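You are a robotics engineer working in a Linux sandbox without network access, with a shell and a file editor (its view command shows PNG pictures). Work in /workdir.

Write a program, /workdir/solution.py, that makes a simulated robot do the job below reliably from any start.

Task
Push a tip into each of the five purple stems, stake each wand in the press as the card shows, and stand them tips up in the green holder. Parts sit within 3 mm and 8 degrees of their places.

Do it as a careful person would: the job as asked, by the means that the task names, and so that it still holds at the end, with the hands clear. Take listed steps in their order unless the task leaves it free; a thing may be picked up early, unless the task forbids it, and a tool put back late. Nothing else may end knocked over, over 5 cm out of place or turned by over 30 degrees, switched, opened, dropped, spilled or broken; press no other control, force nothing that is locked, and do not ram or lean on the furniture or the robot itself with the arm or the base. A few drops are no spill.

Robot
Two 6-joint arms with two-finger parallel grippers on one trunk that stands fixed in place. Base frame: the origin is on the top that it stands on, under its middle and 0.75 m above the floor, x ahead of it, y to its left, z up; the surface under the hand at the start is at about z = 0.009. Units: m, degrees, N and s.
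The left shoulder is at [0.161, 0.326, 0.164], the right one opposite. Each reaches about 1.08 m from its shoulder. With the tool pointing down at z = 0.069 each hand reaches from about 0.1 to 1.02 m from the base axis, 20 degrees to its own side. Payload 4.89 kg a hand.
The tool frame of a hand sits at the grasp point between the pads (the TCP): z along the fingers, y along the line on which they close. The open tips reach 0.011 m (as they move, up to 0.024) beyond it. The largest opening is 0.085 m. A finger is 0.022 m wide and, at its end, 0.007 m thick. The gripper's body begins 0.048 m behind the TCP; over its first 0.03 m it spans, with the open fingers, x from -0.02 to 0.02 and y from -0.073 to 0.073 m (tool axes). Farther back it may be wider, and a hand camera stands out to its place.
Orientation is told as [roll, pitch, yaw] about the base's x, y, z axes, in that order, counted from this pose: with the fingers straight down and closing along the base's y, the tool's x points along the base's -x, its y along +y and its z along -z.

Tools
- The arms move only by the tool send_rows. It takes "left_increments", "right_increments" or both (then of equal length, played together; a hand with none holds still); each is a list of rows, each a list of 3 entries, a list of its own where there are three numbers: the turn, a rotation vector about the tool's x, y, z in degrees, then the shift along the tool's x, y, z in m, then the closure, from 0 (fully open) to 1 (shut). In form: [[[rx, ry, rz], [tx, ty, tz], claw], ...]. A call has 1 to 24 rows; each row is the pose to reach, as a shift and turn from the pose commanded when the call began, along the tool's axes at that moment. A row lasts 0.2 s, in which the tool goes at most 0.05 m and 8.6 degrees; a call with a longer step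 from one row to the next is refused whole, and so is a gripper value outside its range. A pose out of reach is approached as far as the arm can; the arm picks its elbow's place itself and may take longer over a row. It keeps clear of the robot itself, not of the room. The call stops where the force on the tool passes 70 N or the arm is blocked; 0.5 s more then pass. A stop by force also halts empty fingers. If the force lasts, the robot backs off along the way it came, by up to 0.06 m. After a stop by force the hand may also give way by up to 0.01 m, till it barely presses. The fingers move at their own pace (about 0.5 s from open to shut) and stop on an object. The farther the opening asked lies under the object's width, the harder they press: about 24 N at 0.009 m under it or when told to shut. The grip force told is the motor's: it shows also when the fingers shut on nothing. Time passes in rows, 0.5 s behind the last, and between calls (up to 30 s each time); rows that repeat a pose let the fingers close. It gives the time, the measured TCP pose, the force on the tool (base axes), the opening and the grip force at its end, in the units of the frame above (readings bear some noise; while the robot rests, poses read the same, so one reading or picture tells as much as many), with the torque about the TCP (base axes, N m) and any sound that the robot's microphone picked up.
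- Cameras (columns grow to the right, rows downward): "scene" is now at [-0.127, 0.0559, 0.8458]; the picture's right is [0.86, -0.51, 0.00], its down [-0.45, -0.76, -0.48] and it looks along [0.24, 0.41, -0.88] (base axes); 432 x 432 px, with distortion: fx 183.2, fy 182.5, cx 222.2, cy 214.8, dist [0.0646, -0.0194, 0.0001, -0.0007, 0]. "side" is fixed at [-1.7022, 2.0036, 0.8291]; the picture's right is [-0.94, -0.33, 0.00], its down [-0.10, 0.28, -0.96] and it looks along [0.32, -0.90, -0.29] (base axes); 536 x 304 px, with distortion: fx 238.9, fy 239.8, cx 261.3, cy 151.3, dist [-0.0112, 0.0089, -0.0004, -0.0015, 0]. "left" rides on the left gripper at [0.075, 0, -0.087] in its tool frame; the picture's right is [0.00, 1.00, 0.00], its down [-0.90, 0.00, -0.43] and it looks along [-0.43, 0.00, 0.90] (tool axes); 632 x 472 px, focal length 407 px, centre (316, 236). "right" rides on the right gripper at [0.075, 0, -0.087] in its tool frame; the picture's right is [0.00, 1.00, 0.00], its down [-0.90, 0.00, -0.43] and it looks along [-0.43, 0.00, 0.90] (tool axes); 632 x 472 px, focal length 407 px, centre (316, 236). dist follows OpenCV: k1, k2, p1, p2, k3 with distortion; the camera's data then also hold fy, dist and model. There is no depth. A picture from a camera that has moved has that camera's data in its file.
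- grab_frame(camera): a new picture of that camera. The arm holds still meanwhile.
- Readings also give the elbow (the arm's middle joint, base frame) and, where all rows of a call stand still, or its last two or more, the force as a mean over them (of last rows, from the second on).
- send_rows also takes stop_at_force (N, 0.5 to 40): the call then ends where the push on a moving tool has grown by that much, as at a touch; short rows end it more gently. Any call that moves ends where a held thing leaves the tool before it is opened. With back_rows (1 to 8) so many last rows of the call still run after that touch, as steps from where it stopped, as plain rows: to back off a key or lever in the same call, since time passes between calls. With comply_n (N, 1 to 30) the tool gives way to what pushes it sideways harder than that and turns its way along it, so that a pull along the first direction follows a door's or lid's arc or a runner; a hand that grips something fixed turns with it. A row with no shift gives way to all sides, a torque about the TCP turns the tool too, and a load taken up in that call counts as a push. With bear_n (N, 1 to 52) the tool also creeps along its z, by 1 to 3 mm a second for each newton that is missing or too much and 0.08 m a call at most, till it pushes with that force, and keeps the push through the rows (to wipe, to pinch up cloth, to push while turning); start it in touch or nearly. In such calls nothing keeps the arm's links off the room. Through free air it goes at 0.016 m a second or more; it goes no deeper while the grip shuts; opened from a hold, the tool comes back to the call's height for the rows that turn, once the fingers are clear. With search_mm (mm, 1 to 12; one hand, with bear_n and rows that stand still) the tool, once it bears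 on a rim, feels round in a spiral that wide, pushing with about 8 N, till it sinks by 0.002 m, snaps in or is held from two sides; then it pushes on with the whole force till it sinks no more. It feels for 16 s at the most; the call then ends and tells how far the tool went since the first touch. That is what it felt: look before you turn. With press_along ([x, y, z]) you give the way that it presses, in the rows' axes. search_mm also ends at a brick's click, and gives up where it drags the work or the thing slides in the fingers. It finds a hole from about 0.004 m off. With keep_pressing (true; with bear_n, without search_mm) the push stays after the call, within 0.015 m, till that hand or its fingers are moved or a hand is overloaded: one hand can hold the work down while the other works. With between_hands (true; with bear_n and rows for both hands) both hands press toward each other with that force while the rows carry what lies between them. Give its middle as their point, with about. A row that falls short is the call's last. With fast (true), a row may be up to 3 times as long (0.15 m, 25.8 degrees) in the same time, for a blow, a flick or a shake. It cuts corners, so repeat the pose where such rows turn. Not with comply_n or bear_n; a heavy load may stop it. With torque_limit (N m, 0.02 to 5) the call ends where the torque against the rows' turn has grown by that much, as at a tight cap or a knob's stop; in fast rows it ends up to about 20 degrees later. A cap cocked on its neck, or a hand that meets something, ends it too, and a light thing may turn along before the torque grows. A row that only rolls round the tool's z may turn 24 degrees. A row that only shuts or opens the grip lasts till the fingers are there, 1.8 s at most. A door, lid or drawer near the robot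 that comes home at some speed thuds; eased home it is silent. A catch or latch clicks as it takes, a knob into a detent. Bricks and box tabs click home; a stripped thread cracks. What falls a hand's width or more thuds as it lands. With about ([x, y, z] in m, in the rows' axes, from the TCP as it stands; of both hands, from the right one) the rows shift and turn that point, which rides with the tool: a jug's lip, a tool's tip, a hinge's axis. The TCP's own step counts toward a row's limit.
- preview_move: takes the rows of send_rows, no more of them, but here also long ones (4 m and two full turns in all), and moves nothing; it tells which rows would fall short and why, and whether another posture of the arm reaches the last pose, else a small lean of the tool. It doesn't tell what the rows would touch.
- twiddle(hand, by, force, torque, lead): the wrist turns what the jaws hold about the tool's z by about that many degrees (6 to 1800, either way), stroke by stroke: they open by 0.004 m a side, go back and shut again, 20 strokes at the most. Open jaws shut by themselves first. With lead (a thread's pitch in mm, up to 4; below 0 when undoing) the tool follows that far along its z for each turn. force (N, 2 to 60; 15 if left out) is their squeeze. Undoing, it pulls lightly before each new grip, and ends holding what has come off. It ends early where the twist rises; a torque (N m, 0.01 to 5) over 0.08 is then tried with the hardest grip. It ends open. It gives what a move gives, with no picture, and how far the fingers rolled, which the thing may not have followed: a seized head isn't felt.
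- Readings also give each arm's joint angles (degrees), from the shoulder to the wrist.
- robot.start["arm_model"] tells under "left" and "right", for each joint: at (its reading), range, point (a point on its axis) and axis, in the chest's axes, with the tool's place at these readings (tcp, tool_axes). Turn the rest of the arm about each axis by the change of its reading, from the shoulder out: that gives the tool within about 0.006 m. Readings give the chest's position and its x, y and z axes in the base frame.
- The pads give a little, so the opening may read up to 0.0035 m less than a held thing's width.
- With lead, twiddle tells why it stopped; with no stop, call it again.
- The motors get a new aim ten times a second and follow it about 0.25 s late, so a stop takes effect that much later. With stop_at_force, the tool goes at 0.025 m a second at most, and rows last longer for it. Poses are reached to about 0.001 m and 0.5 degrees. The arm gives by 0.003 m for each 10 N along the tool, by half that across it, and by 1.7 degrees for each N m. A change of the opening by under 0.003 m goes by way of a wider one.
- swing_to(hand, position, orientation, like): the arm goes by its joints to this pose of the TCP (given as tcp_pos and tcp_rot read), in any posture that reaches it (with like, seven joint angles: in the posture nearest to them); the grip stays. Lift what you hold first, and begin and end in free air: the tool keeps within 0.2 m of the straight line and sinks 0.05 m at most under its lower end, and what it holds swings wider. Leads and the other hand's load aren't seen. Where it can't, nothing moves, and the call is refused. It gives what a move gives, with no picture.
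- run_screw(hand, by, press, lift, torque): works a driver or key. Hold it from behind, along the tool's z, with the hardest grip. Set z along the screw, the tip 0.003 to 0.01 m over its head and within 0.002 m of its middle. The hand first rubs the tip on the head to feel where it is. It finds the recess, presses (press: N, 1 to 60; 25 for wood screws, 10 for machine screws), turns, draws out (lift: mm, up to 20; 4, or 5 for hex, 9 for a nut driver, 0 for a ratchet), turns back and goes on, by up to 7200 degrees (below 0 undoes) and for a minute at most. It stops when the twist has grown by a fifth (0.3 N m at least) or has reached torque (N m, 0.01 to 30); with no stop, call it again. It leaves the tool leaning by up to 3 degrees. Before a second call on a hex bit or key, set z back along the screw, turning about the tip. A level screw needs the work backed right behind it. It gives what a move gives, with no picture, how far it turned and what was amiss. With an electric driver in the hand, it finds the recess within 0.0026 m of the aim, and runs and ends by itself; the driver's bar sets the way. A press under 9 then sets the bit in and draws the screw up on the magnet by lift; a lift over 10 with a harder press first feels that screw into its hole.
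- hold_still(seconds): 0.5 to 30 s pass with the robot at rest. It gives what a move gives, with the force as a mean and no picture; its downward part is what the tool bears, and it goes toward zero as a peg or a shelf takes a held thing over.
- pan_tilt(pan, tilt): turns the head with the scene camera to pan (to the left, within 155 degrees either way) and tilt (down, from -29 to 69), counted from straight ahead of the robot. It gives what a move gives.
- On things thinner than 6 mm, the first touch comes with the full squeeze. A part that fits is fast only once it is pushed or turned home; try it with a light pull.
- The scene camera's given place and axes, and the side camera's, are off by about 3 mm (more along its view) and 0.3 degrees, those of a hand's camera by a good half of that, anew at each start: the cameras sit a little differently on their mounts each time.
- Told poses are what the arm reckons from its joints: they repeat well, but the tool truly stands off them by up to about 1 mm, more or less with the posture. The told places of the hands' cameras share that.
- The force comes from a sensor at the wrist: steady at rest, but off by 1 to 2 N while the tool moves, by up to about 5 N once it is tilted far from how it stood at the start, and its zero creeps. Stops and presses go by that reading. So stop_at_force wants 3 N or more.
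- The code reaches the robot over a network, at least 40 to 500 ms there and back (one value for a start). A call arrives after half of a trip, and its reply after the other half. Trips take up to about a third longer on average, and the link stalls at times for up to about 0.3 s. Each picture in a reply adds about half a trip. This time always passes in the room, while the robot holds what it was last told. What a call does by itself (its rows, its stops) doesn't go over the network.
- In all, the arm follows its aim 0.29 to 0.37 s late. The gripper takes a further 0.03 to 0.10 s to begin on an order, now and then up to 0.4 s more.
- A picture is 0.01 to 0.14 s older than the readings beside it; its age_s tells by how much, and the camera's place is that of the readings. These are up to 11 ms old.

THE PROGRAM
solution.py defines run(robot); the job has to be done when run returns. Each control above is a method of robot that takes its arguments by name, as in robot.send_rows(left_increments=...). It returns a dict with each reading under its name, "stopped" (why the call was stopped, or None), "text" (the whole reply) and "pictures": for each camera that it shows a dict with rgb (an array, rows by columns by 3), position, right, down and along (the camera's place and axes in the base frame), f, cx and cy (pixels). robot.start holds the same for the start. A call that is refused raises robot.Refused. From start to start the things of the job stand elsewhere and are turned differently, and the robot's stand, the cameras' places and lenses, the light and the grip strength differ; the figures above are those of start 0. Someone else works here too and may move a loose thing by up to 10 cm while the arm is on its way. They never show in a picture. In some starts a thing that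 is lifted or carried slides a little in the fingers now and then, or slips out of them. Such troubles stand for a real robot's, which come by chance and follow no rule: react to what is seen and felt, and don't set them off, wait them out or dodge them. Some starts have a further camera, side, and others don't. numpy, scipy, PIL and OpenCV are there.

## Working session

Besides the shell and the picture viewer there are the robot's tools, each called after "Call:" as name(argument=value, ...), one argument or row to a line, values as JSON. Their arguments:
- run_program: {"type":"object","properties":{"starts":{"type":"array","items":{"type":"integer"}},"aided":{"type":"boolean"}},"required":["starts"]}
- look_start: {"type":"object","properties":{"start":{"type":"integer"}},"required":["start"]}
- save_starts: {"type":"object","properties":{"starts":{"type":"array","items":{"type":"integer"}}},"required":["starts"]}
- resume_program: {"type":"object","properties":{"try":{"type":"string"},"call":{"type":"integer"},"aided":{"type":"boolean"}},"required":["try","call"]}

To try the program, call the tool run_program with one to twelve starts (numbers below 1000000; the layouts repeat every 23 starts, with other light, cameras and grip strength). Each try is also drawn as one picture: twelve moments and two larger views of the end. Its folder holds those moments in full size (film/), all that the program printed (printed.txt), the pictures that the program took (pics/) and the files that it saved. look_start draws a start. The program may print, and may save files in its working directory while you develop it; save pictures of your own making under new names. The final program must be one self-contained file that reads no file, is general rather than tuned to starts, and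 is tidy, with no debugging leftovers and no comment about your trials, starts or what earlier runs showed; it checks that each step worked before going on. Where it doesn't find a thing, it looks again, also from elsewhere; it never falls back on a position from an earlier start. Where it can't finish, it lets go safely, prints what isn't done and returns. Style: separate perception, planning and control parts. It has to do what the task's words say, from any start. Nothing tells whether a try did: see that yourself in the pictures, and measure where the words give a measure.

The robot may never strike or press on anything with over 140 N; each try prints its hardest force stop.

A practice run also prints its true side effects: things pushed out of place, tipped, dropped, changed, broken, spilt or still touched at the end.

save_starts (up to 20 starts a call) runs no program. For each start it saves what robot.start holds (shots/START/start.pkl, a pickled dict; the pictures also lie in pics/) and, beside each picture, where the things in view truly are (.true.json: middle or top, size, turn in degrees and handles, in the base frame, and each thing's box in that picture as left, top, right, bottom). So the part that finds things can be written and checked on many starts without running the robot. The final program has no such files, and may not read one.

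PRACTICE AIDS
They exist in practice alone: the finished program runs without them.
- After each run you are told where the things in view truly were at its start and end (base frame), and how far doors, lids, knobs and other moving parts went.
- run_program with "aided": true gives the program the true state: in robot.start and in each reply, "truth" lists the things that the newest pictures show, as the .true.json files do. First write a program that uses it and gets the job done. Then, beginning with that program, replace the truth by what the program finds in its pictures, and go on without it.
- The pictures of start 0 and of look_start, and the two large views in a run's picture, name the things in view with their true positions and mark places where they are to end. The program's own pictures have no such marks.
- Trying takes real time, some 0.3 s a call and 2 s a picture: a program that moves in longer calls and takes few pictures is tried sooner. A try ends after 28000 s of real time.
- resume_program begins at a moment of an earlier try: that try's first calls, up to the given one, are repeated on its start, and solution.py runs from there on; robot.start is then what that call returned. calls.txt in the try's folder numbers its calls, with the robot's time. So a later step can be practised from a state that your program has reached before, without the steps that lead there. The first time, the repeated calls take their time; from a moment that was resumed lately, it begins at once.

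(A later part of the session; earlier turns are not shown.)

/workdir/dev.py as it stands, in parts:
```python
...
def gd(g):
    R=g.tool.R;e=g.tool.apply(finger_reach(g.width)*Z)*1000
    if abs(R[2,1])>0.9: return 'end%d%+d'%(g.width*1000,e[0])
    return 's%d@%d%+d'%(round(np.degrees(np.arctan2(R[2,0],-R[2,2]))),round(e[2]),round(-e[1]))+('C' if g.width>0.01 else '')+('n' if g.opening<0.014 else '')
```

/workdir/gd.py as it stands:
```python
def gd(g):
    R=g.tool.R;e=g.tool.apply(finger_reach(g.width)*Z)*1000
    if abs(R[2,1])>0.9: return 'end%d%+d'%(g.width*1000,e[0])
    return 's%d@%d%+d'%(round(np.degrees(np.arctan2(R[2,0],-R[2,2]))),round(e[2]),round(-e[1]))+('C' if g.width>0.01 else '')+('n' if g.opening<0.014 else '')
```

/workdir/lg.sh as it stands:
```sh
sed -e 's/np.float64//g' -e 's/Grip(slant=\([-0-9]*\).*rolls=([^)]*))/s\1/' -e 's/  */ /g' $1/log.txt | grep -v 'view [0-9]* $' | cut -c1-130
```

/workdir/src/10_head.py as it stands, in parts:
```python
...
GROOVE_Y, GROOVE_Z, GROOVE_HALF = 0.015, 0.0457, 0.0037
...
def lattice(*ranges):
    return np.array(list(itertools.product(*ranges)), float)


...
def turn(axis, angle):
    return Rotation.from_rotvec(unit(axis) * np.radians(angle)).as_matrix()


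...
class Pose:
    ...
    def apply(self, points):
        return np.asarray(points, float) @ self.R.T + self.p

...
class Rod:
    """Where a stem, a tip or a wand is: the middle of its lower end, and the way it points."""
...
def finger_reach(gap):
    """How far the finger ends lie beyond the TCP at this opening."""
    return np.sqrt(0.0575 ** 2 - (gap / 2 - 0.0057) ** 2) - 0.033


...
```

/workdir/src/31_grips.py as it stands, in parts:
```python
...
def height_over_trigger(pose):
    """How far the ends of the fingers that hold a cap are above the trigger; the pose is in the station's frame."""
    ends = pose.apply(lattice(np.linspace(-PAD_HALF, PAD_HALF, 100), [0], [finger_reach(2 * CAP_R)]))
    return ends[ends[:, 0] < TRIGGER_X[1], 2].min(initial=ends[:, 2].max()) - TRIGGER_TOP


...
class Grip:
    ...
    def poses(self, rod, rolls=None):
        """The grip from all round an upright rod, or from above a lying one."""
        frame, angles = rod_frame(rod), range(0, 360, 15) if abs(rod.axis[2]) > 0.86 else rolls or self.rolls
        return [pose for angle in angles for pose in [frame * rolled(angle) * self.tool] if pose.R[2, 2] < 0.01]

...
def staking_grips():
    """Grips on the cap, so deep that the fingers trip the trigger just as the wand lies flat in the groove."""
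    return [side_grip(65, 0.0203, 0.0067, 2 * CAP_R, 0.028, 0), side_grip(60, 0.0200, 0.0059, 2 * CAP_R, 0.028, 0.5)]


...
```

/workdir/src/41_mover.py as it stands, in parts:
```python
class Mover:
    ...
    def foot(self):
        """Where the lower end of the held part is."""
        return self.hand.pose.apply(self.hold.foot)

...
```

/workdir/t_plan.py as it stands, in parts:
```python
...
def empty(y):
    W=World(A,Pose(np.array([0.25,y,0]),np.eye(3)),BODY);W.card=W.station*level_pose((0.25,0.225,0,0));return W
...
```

Call:
run_program(
  starts=[0,1,2,4,6,10,11,12,13,14,15,16],
  aided=true,
)

```text
start 0: the program ran to its end; ended at 1668 s after 896 calls; force stops 0; side effects: none; picture: runs/046_start0/film.png
truly, at the start (base frame, m): purple stem middle [0.343, 0.783, 0.027], turned -85.0 degrees; staking card middle [0.591, 0.681, 0.12], turned -86.0 degrees; batch press air lever middle [0.486, 0.27, 0.044], turned to 0.0 degrees (shut 90.0, open 0.0); second light switch rocker middle [0.686, 0.736, 0.443], turned to 7.0 degrees (shut -7.0, open 7.0); light switch rocker middle [0.686, 0.764, 0.443], turned to 7.0 degrees (shut -7.0, open 7.0)
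truly, at the end (base frame, m): purple stem middle [0.31, 0.186, 0.038], turned 107.0 degrees; purple stem middle [0.268, 0.185, 0.038], turned -74.0 degrees; purple stem middle [0.352, 0.185, 0.038], turned 136.0 degrees; purple stem middle [0.394, 0.185, 0.038], turned 147.0 degrees; purple stem middle [0.227, 0.186, 0.038], turned -88.0 degrees; doe foot tip middle [0.394, 0.185, 0.073], turned 91.0 degrees; doe foot tip middle [0.352, 0.185, 0.073], turned 96.0 degrees; doe foot tip middle [0.31, 0.186, 0.073], turned -7.0 degrees; doe foot tip middle [0.268, 0.185, 0.073], turned 160.0 degrees; doe foot tip middle [0.226, 0.186, 0.073], turned 89.0 degrees; batch press air lever middle [0.486, 0.27, 0.044], turned to 0.0 degrees (shut 90.0, open 0.0); batch press trigger middle [0.213, 0.473, 0.035], slid to -0.0 (shut 0.0, open 0.003)
truly, parts that move: batch press air lever turns from 90 (shut) to 0 (open) degrees: 0 at the start, 0 to 0 on the way, 0 at the end; second light switch rocker turns from -7 (shut) to 7 (open) degrees: 7 at the start, 7 to 7 on the way, 7 at the end; light switch rocker turns from -7 (shut) to 7 (open) degrees: 7 at the start, 7 to 7 on the way, 7 at the end; right staking pin slides from 0 (shut) to 6 (open) mm: -0 at the start, -0 to 5.2 on the way, -0 at the end; batch press trigger slides from 0 (shut) to 3 (open) mm: -0 at the start, -0 to 2 on the way, -0 at the end; left staking pin slides from 0 (shut) to 6 (open) mm: -0 at the start, -0 to 4.9 on the way, -0 at the end
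Setback: the trigger doesn't go down.
Setback: the trigger doesn't go down.
Setback: the trigger doesn't go down.
Setback: the trigger doesn't go down.
Setback: the trigger doesn't go down.
Setback: the trigger doesn't go down.
All five wands are staked and stand in the green holder.

start 1: the program ran to its end; ended at 863 s after 472 calls; force stops 0; side effects: none; picture: runs/046_start1/film.png
truly, at the start (base frame, m): purple stem middle [0.162, 0.813, 0.027], turned 62.0 degrees; purple stem middle [0.263, 0.745, 0.027], turned 106.0 degrees; purple stem middle [0.416, 0.625, 0.027], turned 45.0 degrees; doe foot tip middle [0.226, 0.775, 0.028], turned 90.0 degrees; doe foot tip middle [0.268, 0.775, 0.028], turned 90.0 degrees; doe foot tip middle [0.31, 0.775, 0.028], turned 90.0 degrees; batch press air lever middle [0.486, 0.22, 0.044], turned to 0.0 degrees (shut 90.0, open 0.0)
truly, at the end (base frame, m): purple stem middle [0.353, 0.135, 0.038], turned 62.0 degrees; purple stem middle [0.394, 0.135, 0.038], turned 26.0 degrees; purple stem middle [0.269, 0.135, 0.038], turned 144.0 degrees; purple stem middle [0.226, 0.136, 0.038], turned 1.0 degrees; purple stem middle [0.31, 0.136, 0.038], turned -35.0 degrees; doe foot tip middle [0.394, 0.135, 0.073], turned 111.0 degrees; doe foot tip middle [0.353, 0.135, 0.073], turned -41.0 degrees; doe foot tip middle [0.31, 0.136, 0.073], turned -5.0 degrees; doe foot tip middle [0.268, 0.135, 0.073], turned -161.0 degrees; doe foot tip middle [0.226, 0.136, 0.073], turned -5.0 degrees; batch press air lever middle [0.486, 0.22, 0.044], turned to 0.0 degrees (shut 90.0, open 0.0); batch press trigger middle [0.213, 0.423, 0.035], slid to -0.0 (shut 0.0, open 0.003)
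truly, parts that move: batch press air lever turns from 90 (shut) to 0 (open) degrees: 0 at the start, 0 to 0 on the way, 0 at the end; light switch rocker turns from -7 (shut) to 7 (open) degrees: 7 at the start, 7 to 7 on the way, 7 at the end; second light switch rocker turns from -7 (shut) to 7 (open) degrees: 7 at the start, 7 to 7 on the way, 7 at the end; right staking pin slides from 0 (shut) to 6 (open) mm: -0 at the start, -0 to 4.7 on the way, -0 at the end; batch press trigger slides from 0 (shut) to 3 (open) mm: -0 at the start, -0 to 2.3 on the way, -0 at the end; left staking pin slides from 0 (shut) to 6 (open) mm: -0 at the start, -0 to 5.3 on the way, -0 at the end
Setback: the trigger doesn't go down.
All five wands are staked and stand in the green holder.

start 2: the program ran to its end; ended at 1917 s after 867 calls; force stops 0; side effects: none; picture: runs/046_start2/film.png
truly, at the start (base frame, m): purple stem middle [0.33, 0.285, 0.027], turned -170.0 degrees; purple stem middle [0.314, 0.306, 0.009], turned -72.0 degrees; purple stem middle [0.267, 0.454, 0.027], turned 0.0 degrees; purple stem middle [0.154, 0.337, 0.009], turned 107.0 degrees; purple stem middle [0.36, 0.492, 0.009], turned 178.0 degrees; batch press air lever middle [0.486, -0.13, 0.044], turned to 0.0 degrees (shut 90.0, open 0.0); staking card middle [0.575, 0.294, 0.12], turned -90.0 degrees; second light switch rocker middle [0.686, 0.337, 0.443], turned to 7.0 degrees (shut -7.0, open 7.0); light switch rocker middle [0.686, 0.364, 0.443], turned to 7.0 degrees (shut -7.0, open 7.0); batch press trigger middle [0.213, 0.073, 0.035], slid to -0.0 (shut 0.0, open 0.003)
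truly, at the end (base frame, m): purple stem middle [0.226, -0.214, 0.038], turned 164.0 degrees; purple stem middle [0.269, -0.215, 0.038], turned 38.0 degrees; purple stem middle [0.31, -0.215, 0.038], turned -74.0 degrees; purple stem middle [0.394, -0.215, 0.038], turned -86.0 degrees; purple stem middle [0.352, -0.216, 0.038], turned 23.0 degrees; doe foot tip middle [0.394, -0.215, 0.073], turned -125.0 degrees; doe foot tip middle [0.352, -0.216, 0.073], turned -162.0 degrees; doe foot tip middle [0.31, -0.215, 0.073], turned 14.0 degrees; doe foot tip middle [0.269, -0.215, 0.073], turned -1.0 degrees; doe foot tip middle [0.226, -0.214, 0.073], turned 33.0 degrees; batch press air lever middle [0.486, -0.13, 0.044], turned to 0.0 degrees (shut 90.0, open 0.0); batch press trigger middle [0.213, 0.073, 0.035], slid to -0.0 (shut 0.0, open 0.003)
truly, parts that move: batch press air lever turns from 90 (shut) to 0 (open) degrees: 0 at the start, 0 to 0 on the way, 0 at the end; second light switch rocker turns from -7 (shut) to 7 (open) degrees: 7 at the start, 7 to 7 on the way, 7 at the end; light switch rocker turns from -7 (shut) to 7 (open) degrees: 7 at the start, 7 to 7 on the way, 7 at the end; batch press trigger slides from 0 (shut) to 3 (open) mm: -0 at the start, -0 to 1.9 on the way, -0 at the end; left staking pin slides from 0 (shut) to 6 (open) mm: -0 at the start, -0 to 5 on the way, -0 at the end; right staking pin slides from 0 (shut) to 6 (open) mm: -0 at the start, -0 to 5.3 on the way, -0 at the end
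Setback: the fingers didn't get the part.
Setback: the trigger doesn't go down.
Setback: the trigger doesn't go down.
Setback: the trigger doesn't go down.
Setback: the trigger doesn't go down.
Setback: the trigger doesn't go down.
Setback: the cap doesn't go into the hole.
Setback: the trigger doesn't go down.
All five wands are staked and stand in the green holder.

start 4: the program ran to its end; ended at 725 s after 381 calls; force stops 0; side effects: none; picture: runs/046_start4/film.png
truly, at the start (base frame, m): purple stem middle [0.215, 0.757, 0.027], turned -95.0 degrees; purple stem middle [0.249, 0.696, 0.027], turned 39.0 degrees; purple stem middle [0.252, 0.784, 0.027], turned -128.0 degrees; doe foot tip middle [0.226, 0.725, 0.028], turned 90.0 degrees; doe foot tip middle [0.268, 0.725, 0.028], turned 90.0 degrees; doe foot tip middle [0.31, 0.725, 0.028], turned 90.0 degrees; doe foot tip middle [0.352, 0.725, 0.028], turned 90.0 degrees; batch press air lever middle [0.486, 0.17, 0.044], turned to 0.0 degrees (shut 90.0, open 0.0)
truly, at the end (base frame, m): purple stem middle [0.269, 0.085, 0.038], turned 136.0 degrees; purple stem middle [0.394, 0.085, 0.038], turned -18.0 degrees; purple stem middle [0.226, 0.084, 0.038], turned -91.0 degrees; purple stem middle [0.311, 0.085, 0.038], turned 138.0 degrees; purple stem middle [0.352, 0.085, 0.038], turned -147.0 degrees; doe foot tip middle [0.394, 0.085, 0.073], turned -79.0 degrees; doe foot tip middle [0.352, 0.085, 0.073], turned -60.0 degrees; doe foot tip middle [0.311, 0.085, 0.073], turned 11.0 degrees; doe foot tip middle [0.268, 0.085, 0.073], turned -13.0 degrees; doe foot tip middle [0.227, 0.084, 0.073], turned -8.0 degrees; batch press air lever middle [0.486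, 0.17, 0.044], turned to 0.0 degrees (shut 90.0, open 0.0); batch press trigger middle [0.213, 0.373, 0.035], slid to -0.0 (shut 0.0, open 0.003)
truly, parts that move: batch press air lever turns from 90 (shut) to 0 (open) degrees: 0 at the start, 0 to 0 on the way, 0 at the end; batch press trigger slides from 0 (shut) to 3 (open) mm: -0 at the start, -0 to 2.2 on the way, -0 at the end; second light switch rocker turns from -7 (shut) to 7 (open) degrees: 7 at the start, 7 to 7 on the way, 7 at the end; light switch rocker turns from -7 (shut) to 7 (open) degrees: 7 at the start, 7 to 7 on the way, 7 at the end; right staking pin slides from 0 (shut) to 6 (open) mm: -0 at the start, -0 to 5.1 on the way, -0 at the end; left staking pin slides from 0 (shut) to 6 (open) mm: -0 at the start, -0 to 5 on the way, -0 at the end
All five wands are staked and stand in the green holder.

start 6: the program ran to its end; ended at 827 s after 410 calls; force stops 0; side effects: none; picture: runs/046_start6/film.png
truly, at the start (base frame, m): purple stem middle [0.332, 0.825, 0.027], turned 152.0 degrees; purple stem middle [0.175, 0.84, 0.027], turned -14.0 degrees; purple stem middle [0.459, 0.738, 0.009], turned -44.0 degrees; purple stem middle [0.155, 0.653, 0.027], turned -10.0 degrees; purple stem middle [0.167, 0.781, 0.027], turned 172.0 degrees; doe foot tip middle [0.226, 0.775, 0.028], turned 90.0 degrees; doe foot tip middle [0.268, 0.775, 0.028], turned 90.0 degrees; doe foot tip middle [0.31, 0.775, 0.028], turned 90.0 degrees; doe foot tip middle [0.352, 0.775, 0.028], turned 90.0 degrees; batch press air lever middle [0.486, 0.22, 0.044], turned to 0.0 degrees (shut 90.0, open 0.0)
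truly, at the end (base frame, m): purple stem middle [0.311, 0.135, 0.038], turned 54.0 degrees; purple stem middle [0.268, 0.135, 0.038], turned -145.0 degrees; purple stem middle [0.394, 0.135, 0.038], turned 134.0 degrees; purple stem middle [0.352, 0.135, 0.038], turned -150.0 degrees; purple stem middle [0.226, 0.135, 0.038], turned 33.0 degrees; doe foot tip middle [0.394, 0.135, 0.073], turned 99.0 degrees; doe foot tip middle [0.352, 0.135, 0.073], turned -36.0 degrees; doe foot tip middle [0.311, 0.135, 0.073], turned -10.0 degrees; doe foot tip middle [0.268, 0.135, 0.073], turned -17.0 degrees; doe foot tip middle [0.226, 0.135, 0.073], turned -21.0 degrees; batch press air lever middle [0.486, 0.22, 0.044], turned to 0.0 degrees (shut 90.0, open 0.0); batch press trigger middle [0.213, 0.423, 0.035], slid to -0.0 (shut 0.0, open 0.003)
truly, parts that move: batch press air lever turns from 90 (shut) to 0 (open) degrees: 0 at the start, 0 to 0 on the way, 0 at the end; light switch rocker turns from -7 (shut) to 7 (open) degrees: 7 at the start, 7 to 7 on the way, 7 at the end; second light switch rocker turns from -7 (shut) to 7 (open) degrees: 7 at the start, 7 to 7 on the way, 7 at the end; right staking pin slides from 0 (shut) to 6 (open) mm: -0 at the start, -0 to 5.2 on the way, -0 at the end; batch press trigger slides from 0 (shut) to 3 (open) mm: -0 at the start, -0 to 2.5 on the way, -0 at the end; left staking pin slides from 0 (shut) to 6 (open) mm: -0 at the start, -0 to 5.1 on the way, -0 at the end
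All five wands are staked and stand in the green holder.

start 10: the program ran to its end; ended at 1868 s after 727 calls; force stops 0; side effects: none; picture: runs/046_start10/film.png
truly, at the start (base frame, m): purple stem middle [0.433, 0.762, 0.009], turned 2.0 degrees; purple stem middle [0.291, 0.834, 0.027], turned 124.0 degrees; purple stem middle [0.212, 0.918, 0.027], turned 142.0 degrees; purple stem middle [0.286, 0.729, 0.027], turned -132.0 degrees; doe foot tip middle [0.268, 0.875, 0.028], turned 90.0 degrees; doe foot tip middle [0.31, 0.875, 0.028], turned 90.0 degrees; doe foot tip middle [0.352, 0.875, 0.028], turned 90.0 degrees; doe foot tip middle [0.394, 0.875, 0.028], turned 90.0 degrees; staking card middle [0.578, 0.734, 0.12], turned -92.0 degrees; light switch rocker middle [0.686, 0.814, 0.443], turned to 7.0 degrees (shut -7.0, open 7.0); batch press air lever middle [0.486, 0.32, 0.044], turned to 0.0 degrees (shut 90.0, open 0.0); second light switch rocker middle [0.686, 0.787, 0.443], turned to 7.0 degrees (shut -7.0, open 7.0)
truly, at the end (base frame, m): purple stem middle [0.31, 0.235, 0.038], turned 30.0 degrees; purple stem middle [0.269, 0.235, 0.038], turned 22.0 degrees; purple stem middle [0.352, 0.235, 0.038], turned -48.0 degrees; purple stem middle [0.226, 0.235, 0.038], turned -20.0 degrees; doe foot tip middle [0.352, 0.235, 0.073], turned -101.0 degrees; doe foot tip middle [0.31, 0.235, 0.073], turned 45.0 degrees; doe foot tip middle [0.269, 0.235, 0.073], turned -13.0 degrees; doe foot tip middle [0.226, 0.235, 0.073], turned -163.0 degrees; batch press air lever middle [0.486, 0.32, 0.044], turned to 0.0 degrees (shut 90.0, open 0.0); batch press trigger middle [0.213, 0.523, 0.035], slid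 to -0.0 (shut 0.0, open 0.003)
truly, parts that move: light switch rocker turns from -7 (shut) to 7 (open) degrees: 7 at the start, 7 to 7 on the way, 7 at the end; batch press air lever turns from 90 (shut) to 0 (open) degrees: 0 at the start, 0 to 0 on the way, 0 at the end; second light switch rocker turns from -7 (shut) to 7 (open) degrees: 7 at the start, 7 to 7 on the way, 7 at the end; batch press trigger slides from 0 (shut) to 3 (open) mm: -0 at the start, -0 to 2.5 on the way, -0 at the end; right staking pin slides from 0 (shut) to 6 (open) mm: -0 at the start, -0 to 5 on the way, -0 at the end; left staking pin slides from 0 (shut) to 6 (open) mm: -0 at the start, -0 to 5.4 on the way, -0 at the end
Setback: the part slipped out of the fingers.
Setback: no grip reaches a stem.
Setback: a stem isn't where it should be.
Setback: no grip reaches a stem.
Setback: the trigger doesn't go down.
Setback: the cap doesn't go into the hole.
Setback: the trigger doesn't go down.
Setback: the trigger doesn't go down.
Setback: no grip reaches a stem.
Setback: no grip reaches a stem.
Setback: no grip reaches a stem.
Not done: of five stems, 1 lack a tip, 1 aren't staked and 1 don't stand in the green holder.

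start 11: the program ran to its end; ended at 1467 s after 702 calls; force stops 0; side effects: none; picture: runs/046_start11/film.png
truly, at the start (base frame, m): purple stem middle [0.445, 0.275, 0.027], turned -45.0 degrees; purple stem middle [0.355, 0.453, 0.027], turned 1.0 degrees; purple stem middle [0.337, 0.272, 0.027], turned -115.0 degrees; purple stem middle [0.464, 0.465, 0.027], turned 68.0 degrees; doe foot tip middle [0.31, 0.425, 0.028], turned 90.0 degrees; doe foot tip middle [0.352, 0.425, 0.028], turned 90.0 degrees; doe foot tip middle [0.394, 0.425, 0.028], turned 90.0 degrees; batch press air lever middle [0.486, -0.13, 0.044], turned to 0.0 degrees (shut 90.0, open 0.0); light switch rocker middle [0.686, 0.364, 0.443], turned to 7.0 degrees (shut -7.0, open 7.0); second light switch rocker middle [0.686, 0.337, 0.443], turned to 7.0 degrees (shut -7.0, open 7.0); staking card middle [0.594, 0.295, 0.12], turned -90.0 degrees; batch press trigger middle [0.213, 0.073, 0.035], slid to -0.0 (shut 0.0, open 0.003)
truly, at the end (base frame, m): purple stem middle [0.393, -0.215, 0.038], turned 166.0 degrees; purple stem middle [0.31, -0.215, 0.038], turned -139.0 degrees; purple stem middle [0.268, -0.215, 0.038], turned -57.0 degrees; purple stem middle [0.352, -0.215, 0.038], turned 27.0 degrees; purple stem middle [0.226, -0.215, 0.038], turned -130.0 degrees; doe foot tip middle [0.393, -0.215, 0.073], turned -16.0 degrees; doe foot tip middle [0.352, -0.215, 0.073], turned -115.0 degrees; doe foot tip middle [0.31, -0.215, 0.073], turned -35.0 degrees; doe foot tip middle [0.268, -0.215, 0.073], turned 39.0 degrees; doe foot tip middle [0.226, -0.215, 0.073], turned -105.0 degrees; batch press air lever middle [0.486, -0.13,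 0.044], turned to 0.0 degrees (shut 90.0, open 0.0); batch press trigger middle [0.213, 0.073, 0.035], slid to -0.0 (shut 0.0, open 0.003)
truly, parts that move: batch press air lever turns from 90 (shut) to 0 (open) degrees: 0 at the start, 0 to 0 on the way, 0 at the end; light switch rocker turns from -7 (shut) to 7 (open) degrees: 7 at the start, 7 to 7 on the way, 7 at the end; second light switch rocker turns from -7 (shut) to 7 (open) degrees: 7 at the start, 7 to 7 on the way, 7 at the end; batch press trigger slides from 0 (shut) to 3 (open) mm: -0 at the start, -0 to 2.3 on the way, -0 at the end; left staking pin slides from 0 (shut) to 6 (open) mm: -0 at the start, -0 to 5.1 on the way, -0 at the end; right staking pin slides from 0 (shut) to 6 (open) mm: -0 at the start, -0 to 5.1 on the way, -0 at the end
Setback: a stem isn't where it should be.
Setback: no grip reaches a stem.
Setback: the trigger doesn't go down.
Setback: the trigger doesn't go down.
Setback: the trigger doesn't go down.
All five wands are staked and stand in the green holder.

start 12: the program ran to its end; ended at 1054 s after 555 calls; force stops 0; side effects: none; picture: runs/046_start12/film.png
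truly, at the start (base frame, m): purple stem middle [0.41, 0.863, 0.027], turned 94.0 degrees; purple stem middle [0.466, 0.855, 0.009], turned 127.0 degrees; purple stem middle [0.406, 0.682, 0.027], turned -141.0 degrees; purple stem middle [0.139, 0.793, 0.027], turned -15.0 degrees; doe foot tip middle [0.226, 0.825, 0.028], turned 90.0 degrees; doe foot tip middle [0.268, 0.825, 0.028], turned 90.0 degrees; doe foot tip middle [0.31, 0.825, 0.028], turned 90.0 degrees; doe foot tip middle [0.352, 0.825, 0.028], turned 90.0 degrees; doe foot tip middle [0.394, 0.825, 0.028], turned 90.0 degrees; batch press air lever middle [0.486, 0.27, 0.044], turned to 0.0 degrees (shut 90.0, open 0.0)
truly, at the end (base frame, m): purple stem middle [0.395, 0.185, 0.038], turned 164.0 degrees; purple stem middle [0.352, 0.185, 0.038], turned -85.0 degrees; purple stem middle [0.311, 0.185, 0.038], turned -58.0 degrees; purple stem middle [0.226, 0.186, 0.038], turned -13.0 degrees; purple stem middle [0.269, 0.185, 0.038], turned 49.0 degrees; doe foot tip middle [0.395, 0.185, 0.073], turned 178.0 degrees; doe foot tip middle [0.352, 0.185, 0.073], turned -52.0 degrees; doe foot tip middle [0.31, 0.185, 0.073], turned 10.0 degrees; doe foot tip middle [0.268, 0.185, 0.073], turned -172.0 degrees; doe foot tip middle [0.226, 0.186, 0.073], turned -131.0 degrees; batch press air lever middle [0.486, 0.27, 0.044], turned to 0.0 degrees (shut 90.0, open 0.0); batch press trigger middle [0.213, 0.473, 0.035], slid to -0.0 (shut 0.0, open 0.003)
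truly, parts that move: batch press air lever turns from 90 (shut) to 0 (open) degrees: 0 at the start, 0 to 0 on the way, 0 at the end; light switch rocker turns from -7 (shut) to 7 (open) degrees: 7 at the start, 7 to 7 on the way, 7 at the end; second light switch rocker turns from -7 (shut) to 7 (open) degrees: 7 at the start, 7 to 7 on the way, 7 at the end; right staking pin slides from 0 (shut) to 6 (open) mm: -0 at the start, -0 to 5.5 on the way, -0 at the end; batch press trigger slides from 0 (shut) to 3 (open) mm: -0 at the start, -0 to 2.2 on the way, -0 at the end; left staking pin slides from 0 (shut) to 6 (open) mm: -0 at the start, -0 to 5.2 on the way, -0 at the end
Setback: the trigger doesn't go down.
Setback: the trigger doesn't go down.
Setback: the trigger doesn't go down.
All five wands are staked and stand in the green holder.

start 13: the program ran to its end; ended at 994 s after 503 calls; force stops 0; side effects: none; picture: runs/046_start13/film.png
truly, at the start (base frame, m): purple stem middle [0.473, 0.745, 0.027], turned 176.0 degrees; purple stem middle [0.385, 0.723, 0.027], turned 105.0 degrees; purple stem middle [0.399, 0.662, 0.027], turned -157.0 degrees; purple stem middle [0.163, 0.725, 0.027], turned -177.0 degrees; purple stem middle [0.128, 0.774, 0.027], turned 151.0 degrees; doe foot tip middle [0.226, 0.825, 0.028], turned 90.0 degrees; doe foot tip middle [0.268, 0.825, 0.028], turned 90.0 degrees; doe foot tip middle [0.31, 0.825, 0.028], turned 90.0 degrees; doe foot tip middle [0.352, 0.825, 0.028], turned 90.0 degrees; doe foot tip middle [0.394, 0.825, 0.028], turned 90.0 degrees; batch press air lever middle [0.486, 0.27, 0.044], turned to 0.0 degrees (shut 90.0, open 0.0)
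truly, at the end (base frame, m): purple stem middle [0.395, 0.185, 0.038], turned -57.0 degrees; purple stem middle [0.226, 0.185, 0.038], turned -20.0 degrees; purple stem middle [0.353, 0.184, 0.038], turned 149.0 degrees; purple stem middle [0.268, 0.185, 0.038], turned 67.0 degrees; purple stem middle [0.31, 0.185, 0.038], turned 30.0 degrees; doe foot tip middle [0.395, 0.185, 0.073], turned 177.0 degrees; doe foot tip middle [0.353, 0.184, 0.073], turned 3.0 degrees; doe foot tip middle [0.31, 0.185, 0.073], turned -9.0 degrees; doe foot tip middle [0.268, 0.185, 0.073], turned 1.0 degrees; doe foot tip middle [0.226, 0.185, 0.073], turned -40.0 degrees; batch press air lever middle [0.486, 0.27, 0.044], turned to 0.0 degrees (shut 90.0, open 0.0); batch press trigger middle [0.213, 0.473, 0.035], slid to -0.0 (shut 0.0, open 0.003)
truly, parts that move: batch press air lever turns from 90 (shut) to 0 (open) degrees: 0 at the start, 0 to 0 on the way, 0 at the end; second light switch rocker turns from -7 (shut) to 7 (open) degrees: 7 at the start, 7 to 7 on the way, 7 at the end; light switch rocker turns from -7 (shut) to 7 (open) degrees: 7 at the start, 7 to 7 on the way, 7 at the end; right staking pin slides from 0 (shut) to 6 (open) mm: -0 at the start, -0 to 5.2 on the way, -0 at the end; batch press trigger slides from 0 (shut) to 3 (open) mm: -0 at the start, -0 to 2.2 on the way, -0 at the end; left staking pin slides from 0 (shut) to 6 (open) mm: -0 at the start, -0 to 4.9 on the way, -0 at the end
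Setback: the trigger doesn't go down.
Setback: the trigger doesn't go down.
All five wands are staked and stand in the green holder.

start 14: the program ran to its end; ended at 1015 s after 498 calls; force stops 0; side effects: none; picture: runs/046_start14/film.png
truly, at the start (base frame, m): purple stem middle [0.273, 0.859, 0.027], turned -163.0 degrees; purple stem middle [0.468, 0.864, 0.027], turned -140.0 degrees; purple stem middle [0.43, 0.85, 0.027], turned 38.0 degrees; purple stem middle [0.367, 0.716, 0.027], turned -15.0 degrees; purple stem middle [0.288, 0.704, 0.027], turned -35.0 degrees; doe foot tip middle [0.226, 0.825, 0.028], turned 90.0 degrees; doe foot tip middle [0.268, 0.825, 0.028], turned 90.0 degrees; doe foot tip middle [0.31, 0.825, 0.028], turned 90.0 degrees; doe foot tip middle [0.352, 0.825, 0.028], turned 90.0 degrees; doe foot tip middle [0.394, 0.825, 0.028], turned 90.0 degrees; batch press air lever middle [0.486, 0.27, 0.044], turned to 0.0 degrees (shut 90.0, open 0.0)
truly, at the end (base frame, m): purple stem middle [0.31, 0.185, 0.038], turned -109.0 degrees; purple stem middle [0.227, 0.185, 0.038], turned 131.0 degrees; purple stem middle [0.352, 0.185, 0.038], turned -86.0 degrees; purple stem middle [0.268, 0.184, 0.038], turned -111.0 degrees; purple stem middle [0.395, 0.185, 0.038], turned -14.0 degrees; doe foot tip middle [0.395, 0.185, 0.073], turned 103.0 degrees; doe foot tip middle [0.352, 0.185, 0.073], turned -45.0 degrees; doe foot tip middle [0.31, 0.185, 0.073], turned 164.0 degrees; doe foot tip middle [0.268, 0.184, 0.073], turned -1.0 degrees; doe foot tip middle [0.227, 0.186, 0.073], turned 5.0 degrees; batch press air lever middle [0.486, 0.27, 0.044], turned to 0.0 degrees (shut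 90.0, open 0.0); batch press trigger middle [0.213, 0.473, 0.035], slid to -0.0 (shut 0.0, open 0.003)
truly, parts that move: batch press air lever turns from 90 (shut) to 0 (open) degrees: 0 at the start, 0 to 0 on the way, 0 at the end; light switch rocker turns from -7 (shut) to 7 (open) degrees: 7 at the start, 7 to 7 on the way, 7 at the end; second light switch rocker turns from -7 (shut) to 7 (open) degrees: 7 at the start, 7 to 7 on the way, 7 at the end; right staking pin slides from 0 (shut) to 6 (open) mm: -0 at the start, -0 to 5.4 on the way, -0 at the end; batch press trigger slides from 0 (shut) to 3 (open) mm: -0 at the start, -0 to 2.1 on the way, -0 at the end; left staking pin slides from 0 (shut) to 6 (open) mm: -0 at the start, -0 to 5.4 on the way, -0 at the end
Setback: a stem isn't where it should be.
Setback: the trigger doesn't go down.
All five wands are staked and stand in the green holder.

start 15: the program ran to its end; ended at 1483 s after 681 calls; force stops 0; side effects: none; picture: runs/046_start15/film.png
truly, at the start (base frame, m): purple stem middle [0.178, 0.303, 0.027], turned 62.0 degrees; purple stem middle [0.474, 0.345, 0.009], turned -65.0 degrees; purple stem middle [0.309, 0.281, 0.027], turned 3.0 degrees; purple stem middle [0.446, 0.308, 0.027], turned -77.0 degrees; batch press trigger middle [0.213, 0.073, 0.035], slid to -0.0 (shut 0.0, open 0.003); batch press air lever middle [0.486, -0.13, 0.044], turned to 0.0 degrees (shut 90.0, open 0.0); staking card middle [0.589, 0.301, 0.12], turned -88.0 degrees; second light switch rocker middle [0.686, 0.337, 0.443], turned to 7.0 degrees (shut -7.0, open 7.0); light switch rocker middle [0.686, 0.364, 0.443], turned to 7.0 degrees (shut -7.0, open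 7.0)
truly, at the end (base frame, m): purple stem middle [0.352, -0.216, 0.038], turned -104.0 degrees; purple stem middle [0.311, -0.215, 0.038], turned -108.0 degrees; purple stem middle [0.394, -0.215, 0.038], turned 94.0 degrees; purple stem middle [0.268, -0.215, 0.038], turned -54.0 degrees; purple stem middle [0.226, -0.215, 0.038], turned -124.0 degrees; doe foot tip middle [0.394, -0.215, 0.073], turned -15.0 degrees; doe foot tip middle [0.352, -0.216, 0.073], turned -128.0 degrees; doe foot tip middle [0.311, -0.215, 0.073], turned 48.0 degrees; doe foot tip middle [0.268, -0.215, 0.073], turned 6.0 degrees; doe foot tip middle [0.226, -0.215, 0.073], turned 13.0 degrees; batch press air lever middle [0.486, -0.13, 0.044], turned to 0.0 degrees (shut 90.0, open 0.0); batch press trigger middle [0.213, 0.073, 0.035], slid to -0.0 (shut 0.0, open 0.003)
truly, parts that move: batch press trigger slides from 0 (shut) to 3 (open) mm: -0 at the start, -0 to 2.2 on the way, -0 at the end; batch press air lever turns from 90 (shut) to 0 (open) degrees: 0 at the start, 0 to 0 on the way, 0 at the end; second light switch rocker turns from -7 (shut) to 7 (open) degrees: 7 at the start, 7 to 7 on the way, 7 at the end; light switch rocker turns from -7 (shut) to 7 (open) degrees: 7 at the start, 7 to 7 on the way, 7 at the end; left staking pin slides from 0 (shut) to 6 (open) mm: -0 at the start, -0 to 4.9 on the way, -0 at the end; right staking pin slides from 0 (shut) to 6 (open) mm: -0 at the start, -0 to 5.2 on the way, -0 at the end
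Setback: the fingers didn't get the part.
Setback: the trigger doesn't go down.
Setback: the trigger doesn't go down.
Setback: the trigger doesn't go down.
Setback: the trigger doesn't go down.
All five wands are staked and stand in the green holder.

start 16: the program ran to its end; ended at 1123 s after 548 calls; force stops 0; side effects: none; picture: runs/046_start16/film.png
truly, at the start (base frame, m): purple stem middle [0.477, 0.767, 0.009], turned 91.0 degrees; purple stem middle [0.29, 0.668, 0.027], turned 117.0 degrees; purple stem middle [0.358, 0.68, 0.027], turned -166.0 degrees; purple stem middle [0.182, 0.798, 0.009], turned -166.0 degrees; purple stem middle [0.468, 0.847, 0.027], turned 30.0 degrees; doe foot tip middle [0.226, 0.825, 0.028], turned 90.0 degrees; doe foot tip middle [0.268, 0.825, 0.028], turned 90.0 degrees; doe foot tip middle [0.31, 0.825, 0.028], turned 90.0 degrees; doe foot tip middle [0.352, 0.825, 0.028], turned 90.0 degrees; doe foot tip middle [0.394, 0.825, 0.028], turned 90.0 degrees; batch press air lever middle [0.486, 0.27, 0.044], turned to 0.0 degrees (shut 90.0, open 0.0)
truly, at the end (base frame, m): purple stem middle [0.394, 0.186, 0.038], turned 169.0 degrees; purple stem middle [0.31, 0.185, 0.038], turned 39.0 degrees; purple stem middle [0.268, 0.185, 0.038], turned 108.0 degrees; purple stem middle [0.353, 0.185, 0.038], turned -178.0 degrees; purple stem middle [0.226, 0.185, 0.038], turned -122.0 degrees; doe foot tip middle [0.394, 0.186, 0.073], turned -153.0 degrees; doe foot tip middle [0.352, 0.185, 0.073], turned -40.0 degrees; doe foot tip middle [0.31, 0.185, 0.073], turned 12.0 degrees; doe foot tip middle [0.268, 0.185, 0.073], turned 4.0 degrees; doe foot tip middle [0.226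, 0.185, 0.073], turned -38.0 degrees; batch press air lever middle [0.486, 0.27, 0.044], turned to 0.0 degrees (shut 90.0, open 0.0); batch press trigger middle [0.213, 0.473, 0.035], slid to -0.0 (shut 0.0, open 0.003)
truly, parts that move: batch press air lever turns from 90 (shut) to 0 (open) degrees: 0 at the start, 0 to 0 on the way, 0 at the end; light switch rocker turns from -7 (shut) to 7 (open) degrees: 7 at the start, 7 to 7 on the way, 7 at the end; second light switch rocker turns from -7 (shut) to 7 (open) degrees: 7 at the start, 7 to 7 on the way, 7 at the end; right staking pin slides from 0 (shut) to 6 (open) mm: -0 at the start, -0 to 5.5 on the way, -0 at the end; batch press trigger slides from 0 (shut) to 3 (open) mm: -0 at the start, -0 to 2.2 on the way, -0 at the end; left staking pin slides from 0 (shut) to 6 (open) mm: -0 at the start, -0 to 5.1 on the way, -0 at the end
Setback: the part slipped out of the fingers.
Setback: the trigger doesn't go down.
All five wands are staked and stand in the green holder.
```

```bash
cd /workdir; ./lg.sh runs/046_start13 | grep -n -e ' strike' -e ' stop' -e PRINT -e 'pick.*-0.053' | cut -c1-140 | head -90
```

```text
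108: 333.3 pick [0.144 0.285 0.011] [0. 0. 1.] s65@20+7C -> [-0.053 0.015 0.054] 1.15
120: 363.0 stop [ 0.11 -0.47 4.96] [-2.4 0.6 0.1]
121: 364.2 stop [ 0.39 -0.67 4.72] [-4.8 0.1 0.2]
122: 366.3 strike 2.2 -0.2 [-6. 0.4 3.5] w[-23 15 47] t92 b=0.6 l=-0.0 r=-0.0
123: 367.3 strike 2.8 -1.3 [-4.9 -1.4 3.7] w[-23 15 46] t91 b=1.5 l=4.9 r=4.5
124: 368.3 strike 3.4 -2.2 [-7.2 0. 5.3] heard: click w[-23 15 46] t90 b=2.2 l=4.8 r=4.6
136: 402.4 pick [0.102 0.285 0.011] [0. 0. 1.] s65@20+7C -> [-0.053 0.015 0.054] 1.15
148: 435.6 stop [ 0.52 -0.44 4.05] [-3.8 -0.1 -0.4]
149: 437.6 strike 2.2 -1.1 [-3.6 -1.4 2.3] w[-23 15 46] t91 b=1.1 l=-0.0 r=-0.0
150: 438.6 strike 2.8 -1.8 [-1.9 -0.7 3.2] heard: click w[-23 15 46] t90 b=1.9 l=4.5 r=4.9
162: 471.6 pick [0.06 0.285 0.011] [0. 0. 1.] s65@20+7C -> [-0.053 0.015 0.054] 1.15
174: 504.3 stop [ 0.09 -0.56 4.64] [-3.8 0. -0.3]
175: 506.2 strike 2.2 -0.9 [-3.8 -1.1 3. ] w[-23 15 47] t92 b=0.8 l=-0.0 r=-0.0
176: 507.2 strike 2.8 -1.6 [-4.2 2.4 3.7] w[-23 15 46] t91 b=1.5 l=4.8 r=4.9
177: 508.2 strike 3.4 -1.7 [-4.4 2.2 3.3] w[-23 15 46] t91 b=1.6 l=4.8 r=4.8
178: 509.2 strike 4.0 -2.1 [-5.3 -2.4 5.8] heard: click w[-23 15 46] t91 b=1.9 l=4.8 r=4.8
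191: 544.8 pick [0.018 0.285 0.011] [0. 0. 1.] s65@20+7C -> [-0.053 0.015 0.054] 1.15
204: 579.4 stop [-0.16 -0.03 4.51] [-1.3 -0.1 -0.1]
205: 580.6 stop [ 0.3 -0.33 4.32] [-4. 0. 0.2]
206: 582.4 strike 2.2 -0.8 [-5.2 -2.6 5.8] w[-23 15 47] t92 b=0.9 l=-0.0 r=-0.0
207: 583.4 strike 2.8 -0.8 [-5.6 -2.1 5.6] w[-23 15 47] t92 b=0.9 l=-0.0 r=-0.0
208: 584.4 strike 3.4 -0.9 [-8.2 -0.1 7.5] w[-23 15 47] t92 b=0.9 l=-0.0 r=-0.0
209: 585.4 strike 4.0 -0.9 [-9.7 -1.1 11.5] w[-23 15 47] t92 b=0.9 l=-0.0 r=-0.0
210: 586.4 strike 4.6 -0.9 [-9.3 -0.8 11. ] w[-23 15 47] t92 b=1.0 l=-0.0 r=-0.0
211: 587.3 strike 5.2 -1.0 [-10.2 -1.4 15.1] w[-23 15 47] t92 b=1.0 l=-0.0 r=-0.0
212: 588.3 strike 5.8 -1.0 [-10.3 -1.3 14.9] w[-23 15 47] t92 b=1.0 l=-0.0 r=-0.0
213: 589.3 strike 6.4 -1.2 [-11.9 -2.4 18.8] w[-23 15 47] t92 b=1.1 l=-0.0 r=-0.0
214: 590.3 strike 7.0 -1.3 [-12.7 -2.4 22.5] w[-23 15 47] t91 b=1.2 l=4.6 r=5.0
215: 592.9 PRINT Setback: the trigger doesn't go down.
234: 710.1 pick [0.144 0.285 0.011] [0. 0. 1.] s65@20+7C -> [-0.053 0.015 0.054] 1.19
247: 745.0 stop [ 0.12 -0.02 4.78] [-2. 0.1 0.8]
248: 746.2 stop [ 0.5 -0.22 4.53] [-4.6 0.8 0.4]
249: 748.0 strike 2.2 -0.8 [-6.6 0.1 2.6] w[-23 15 47] t92 b=1.0 l=-0.0 r=-0.0
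250: 749.0 strike 2.8 -0.8 [-6.3 0. 2.5] w[-23 15 47] t92 b=1.0 l=-0.0 r=-0.0
251: 749.9 strike 3.4 -1.7 [-4.8 -2.3 3.9] heard: click w[-23 15 46] t91 b=1.9 l=4.2 r=5.2
264: 785.6 pick [-0.024 0.285 0.011] [0. 0. 1.] s65@20+7C -> [-0.053 0.015 0.054] 1.17
277: 821.6 stop [-0.16 -0.25 3.92] [-2.7 0.3 -0.4]
278: 822.8 stop [ 0.12 -0.5 3.68] [-4.2 0.3 -0.1]
279: 824.8 strike 2.2 -0.4 [-7.3 0.2 5.3] w[-23 15 47] t92 b=0.6 l=-0.0 r=-0.0
280: 825.8 strike 2.8 -0.4 [-7.2 0.3 4.9] w[-23 15 47] t92 b=0.6 l=-0.0 r=-0.0
281: 826.7 strike 3.4 -0.4 [-8.3 0.6 7.6] w[-23 15 47] t92 b=0.6 l=-0.0 r=-0.0
282: 827.7 strike 4.0 -0.5 [-9.4 0.2 11. ] w[-23 15 47] t92 b=0.7 l=-0.0 r=-0.0
283: 828.7 strike 4.6 -0.5 [-9.4 -0.1 11. ] w[-23 15 47] t92 b=0.7 l=-0.0 r=-0.0
284: 829.7 strike 5.2 -0.6 [-10.6 -0.6 14.9] w[-23 15 47] t92 b=0.8 l=-0.0 r=-0.0
285: 830.6 strike 5.8 -0.6 [-11.8 -0.9 18.5] w[-23 15 47] t92 b=0.9 l=-0.0 r=-0.0
286: 831.6 strike 6.4 -0.7 [-12. -1.4 18.3] w[-23 15 47] t91 b=0.9 l=-0.0 r=-0.0
287: 832.6 strike 7.0 -1.1 [-13. -1.9 22.4] w[-23 16 46] t91 b=1.1 l=-0.0 r=-0.0
288: 835.2 PRINT Setback: the trigger doesn't go down.
301: 901.6 pick [0.144 0.285 0.011] [0. 0. 1.] s65@20+7C -> [-0.053 0.015 0.054] 1.19
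314: 936.4 stop [ 0.1 -0.32 5.26] [-2.4 0.1 -0.4]
315: 937.6 stop [ 0.48 -0.62 5.02] [-4.6 0. -0.2]
316: 939.4 strike 2.2 -0.8 [-5.1 -1.5 3.7] w[-23 15 47] t93 b=1.0 l=-0.0 r=-0.0
317: 940.4 strike 2.8 -0.9 [-4.9 -1.4 3.6] w[-23 15 47] t93 b=1.0 l=-0.0 r=-0.0
318: 941.3 strike 3.4 -1.6 [-7.6 0. 4.5] w[-23 15 47] t92 b=1.7 l=4.8 r=4.7
319: 942.3 strike 4.0 -1.6 [-8.7 -0.2 7.5] w[-23 15 47] t92 b=1.8 l=4.8 r=4.7
320: 943.3 strike 4.6 -1.6 [-8.7 -0.1 7.3] w[-23 15 47] t92 b=1.8 l=4.8 r=4.7
321: 944.3 strike 5.2 -1.7 [-10. -0.4 11.1] heard: click w[-23 15 47] t92 b=1.8 l=4.8 r=4.7
333: 993.3 PRINT All five wands are staked and stand in the green holder.
```

```bash
cd /workdir; awk '$2>=572 && $2<=594' runs/046_start13/trace.txt | cut -c1-150; cat > x.py <<'E'
from t_plan import *
W=empty(0.47)
for g in staking_grips():
  for tilt in (0,1,2,3,4):
    ax=turn(Y,tilt)@X;rod=Rod(np.array([0.009,GROOVE_Y,GROOVE_Z])-0.0595*ax,ax)
    pose=g.poses(rod,[0])[0];print(gd(g),tilt,round(1000*height_over_trigger(pose),2),round(1000*(rod.foot[2]-GROOVE_Z),2),(pose.apply(lattice((-0.011,0.011),[0],[finger_reach(0.018)]))*1000).round(1).tolist())
E
python3 x.py; ./lg.sh runs/046_start13 | sed -n 191,206p
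```

```text
295 573.0 6 [230.4 484.9  70.9] [0.0, -29.0, 179.8] [0.3, 0.5, -1.7] 0.0184 31.0 
296 575.0 6 [229.7 485.9  70.7] [0.0, -29.0, 179.8] [0.0, 0.5, -1.9] 0.0184 31.3 
297 577.4 8 [229.8 485.8  63.4] [0.0, -29.0, 179.9] [0.2, 0.4, -1.9] 0.0184 30.9 
298 579.4 6 [232.1 485.4  62.3] [0.0, -29.0, 179.8] [-1.1, 0.3, -2.0] 0.0184 30.3 
299 580.6 2 [232.6 485.1  62. ] [0.0, -29.2, 179.8] [-3.8, 0.4, -1.7] 0.0184 30.9 
300 582.4 5 [232.4 485.7  60. ] [0.1, -29.1, 179.8] [-5.2, -2.6, 5.8] 0.0184 31.0 
301 583.4 1 [232.4 485.8  60. ] [0.1, -29.1, 179.8] [-5.6, -2.1, 5.6] 0.0184 31.1 
302 584.4 1 [232.4 485.8  59.9] [0.0, -29.1, 179.9] [-8.2, -0.1, 7.5] 0.0184 30.4 
303 585.4 1 [232.4 485.8  59.9] [-0.1, -29.1, 179.9] [-9.7, -1.1, 11.5] 0.0184 31.1 
304 586.4 1 [232.4 485.8  59.9] [-0.1, -29.1, 179.9] [-9.3, -0.8, 11.0] 0.0184 31.0 
305 587.3 1 [232.4 485.8  59.8] [-0.1, -29.1, 179.9] [-10.2, -1.4, 15.1] 0.0184 30.9 
306 588.3 1 [232.4 485.8  59.8] [-0.1, -29.1, 179.9] [-10.3, -1.3, 14.9] 0.0184 31.4 
307 589.3 1 [232.3 485.8  59.7] [-0.1, -29.0, 179.9] [-11.9, -2.4, 18.8] 0.0184 31.0 
308 590.3 1 [232.3 485.8  59.6] [-0.1, -29.0, 179.9] [-12.7, -2.4, 22.5] 0.0184 30.8 
309 592.9 9 [232.1 485.9  61.5] [0.0, -29.1, 179.8] [-1.5, -0.1, -2.1] 0.0184 31.1 
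s65@20+7C 0 -0.39 0.0 [[-40.2, 15.0, 43.6], [-20.2, 15.0, 34.4]]
s65@20+7C 1 0.1 1.04 [[-40.2, 15.0, 44.5], [-20.4, 15.0, 34.9]]
s65@20+7C 2 0.7 2.08 [[-40.2, 15.0, 45.4], [-20.6, 15.0, 35.4]]
s65@20+7C 3 1.19 3.11 [[-40.2, 15.0, 46.2], [-20.8, 15.0, 35.9]]
s65@20+7C 4 1.68 4.15 [[-40.2, 15.0, 47.1], [-21.0, 15.0, 36.4]]
s60@20+6C 0 -0.37 0.0 [[-40.0, 15.0, 45.3], [-21.0, 15.0, 34.3]]
s60@20+6C 1 0.23 1.04 [[-40.0, 15.0, 46.2], [-21.2, 15.0, 34.8]]
s60@20+6C 2 0.71 2.08 [[-40.0, 15.0, 47.0], [-21.4, 15.0, 35.4]]
s60@20+6C 3 1.18 3.11 [[-40.0, 15.0, 47.9], [-21.5, 15.0, 35.9]]
s60@20+6C 4 1.66 4.15 [[-39.9, 15.0, 48.7], [-21.7, 15.0, 36.4]]
 544.8 pick [0.018 0.285 0.011] [0. 0. 1.] s65@20+7C -> [-0.053 0.015 0.054] 1.15
 553.2 refit [-0.02 -0.82 0. ] [1. 1. 1.] 40
 558.1 gap 0.0184 [ 0.76 -0.53 0.71] 30.6
 567.9 view 292 TRUE held off [0. 0.1 0.5] tilt 94/94
 567.9 count 74
 567.9 held 0.51 0.51 [0. 0. 0.] 0.0
 567.9 shift press [ 0.05 -0.78 0. ] 1.0
 570.6 view 294 TRUE held off [0.1 0.6 0.1] tilt 94/94
 570.6 count 73
 570.6 held 0.62 0.62 [0. 0. 0.] 0.0
 573.0 line [-0.64 0.52 -0.49]
 575.0 line [ 0.06 -0.48 -0.29]
 577.4 down False [ 0.04 0.32 -0.01] [ 0.2 0.4 -1.9]
 579.4 stop [-0.16 -0.03 4.51] [-1.3 -0.1 -0.1]
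 580.6 stop [ 0.3 -0.33 4.32] [-4. 0. 0.2]
 582.4 strike 2.2 -0.8 [-5.2 -2.6 5.8] w[-23 15 47] t92 b=0.9 l=-0.0 r=-0.0
```

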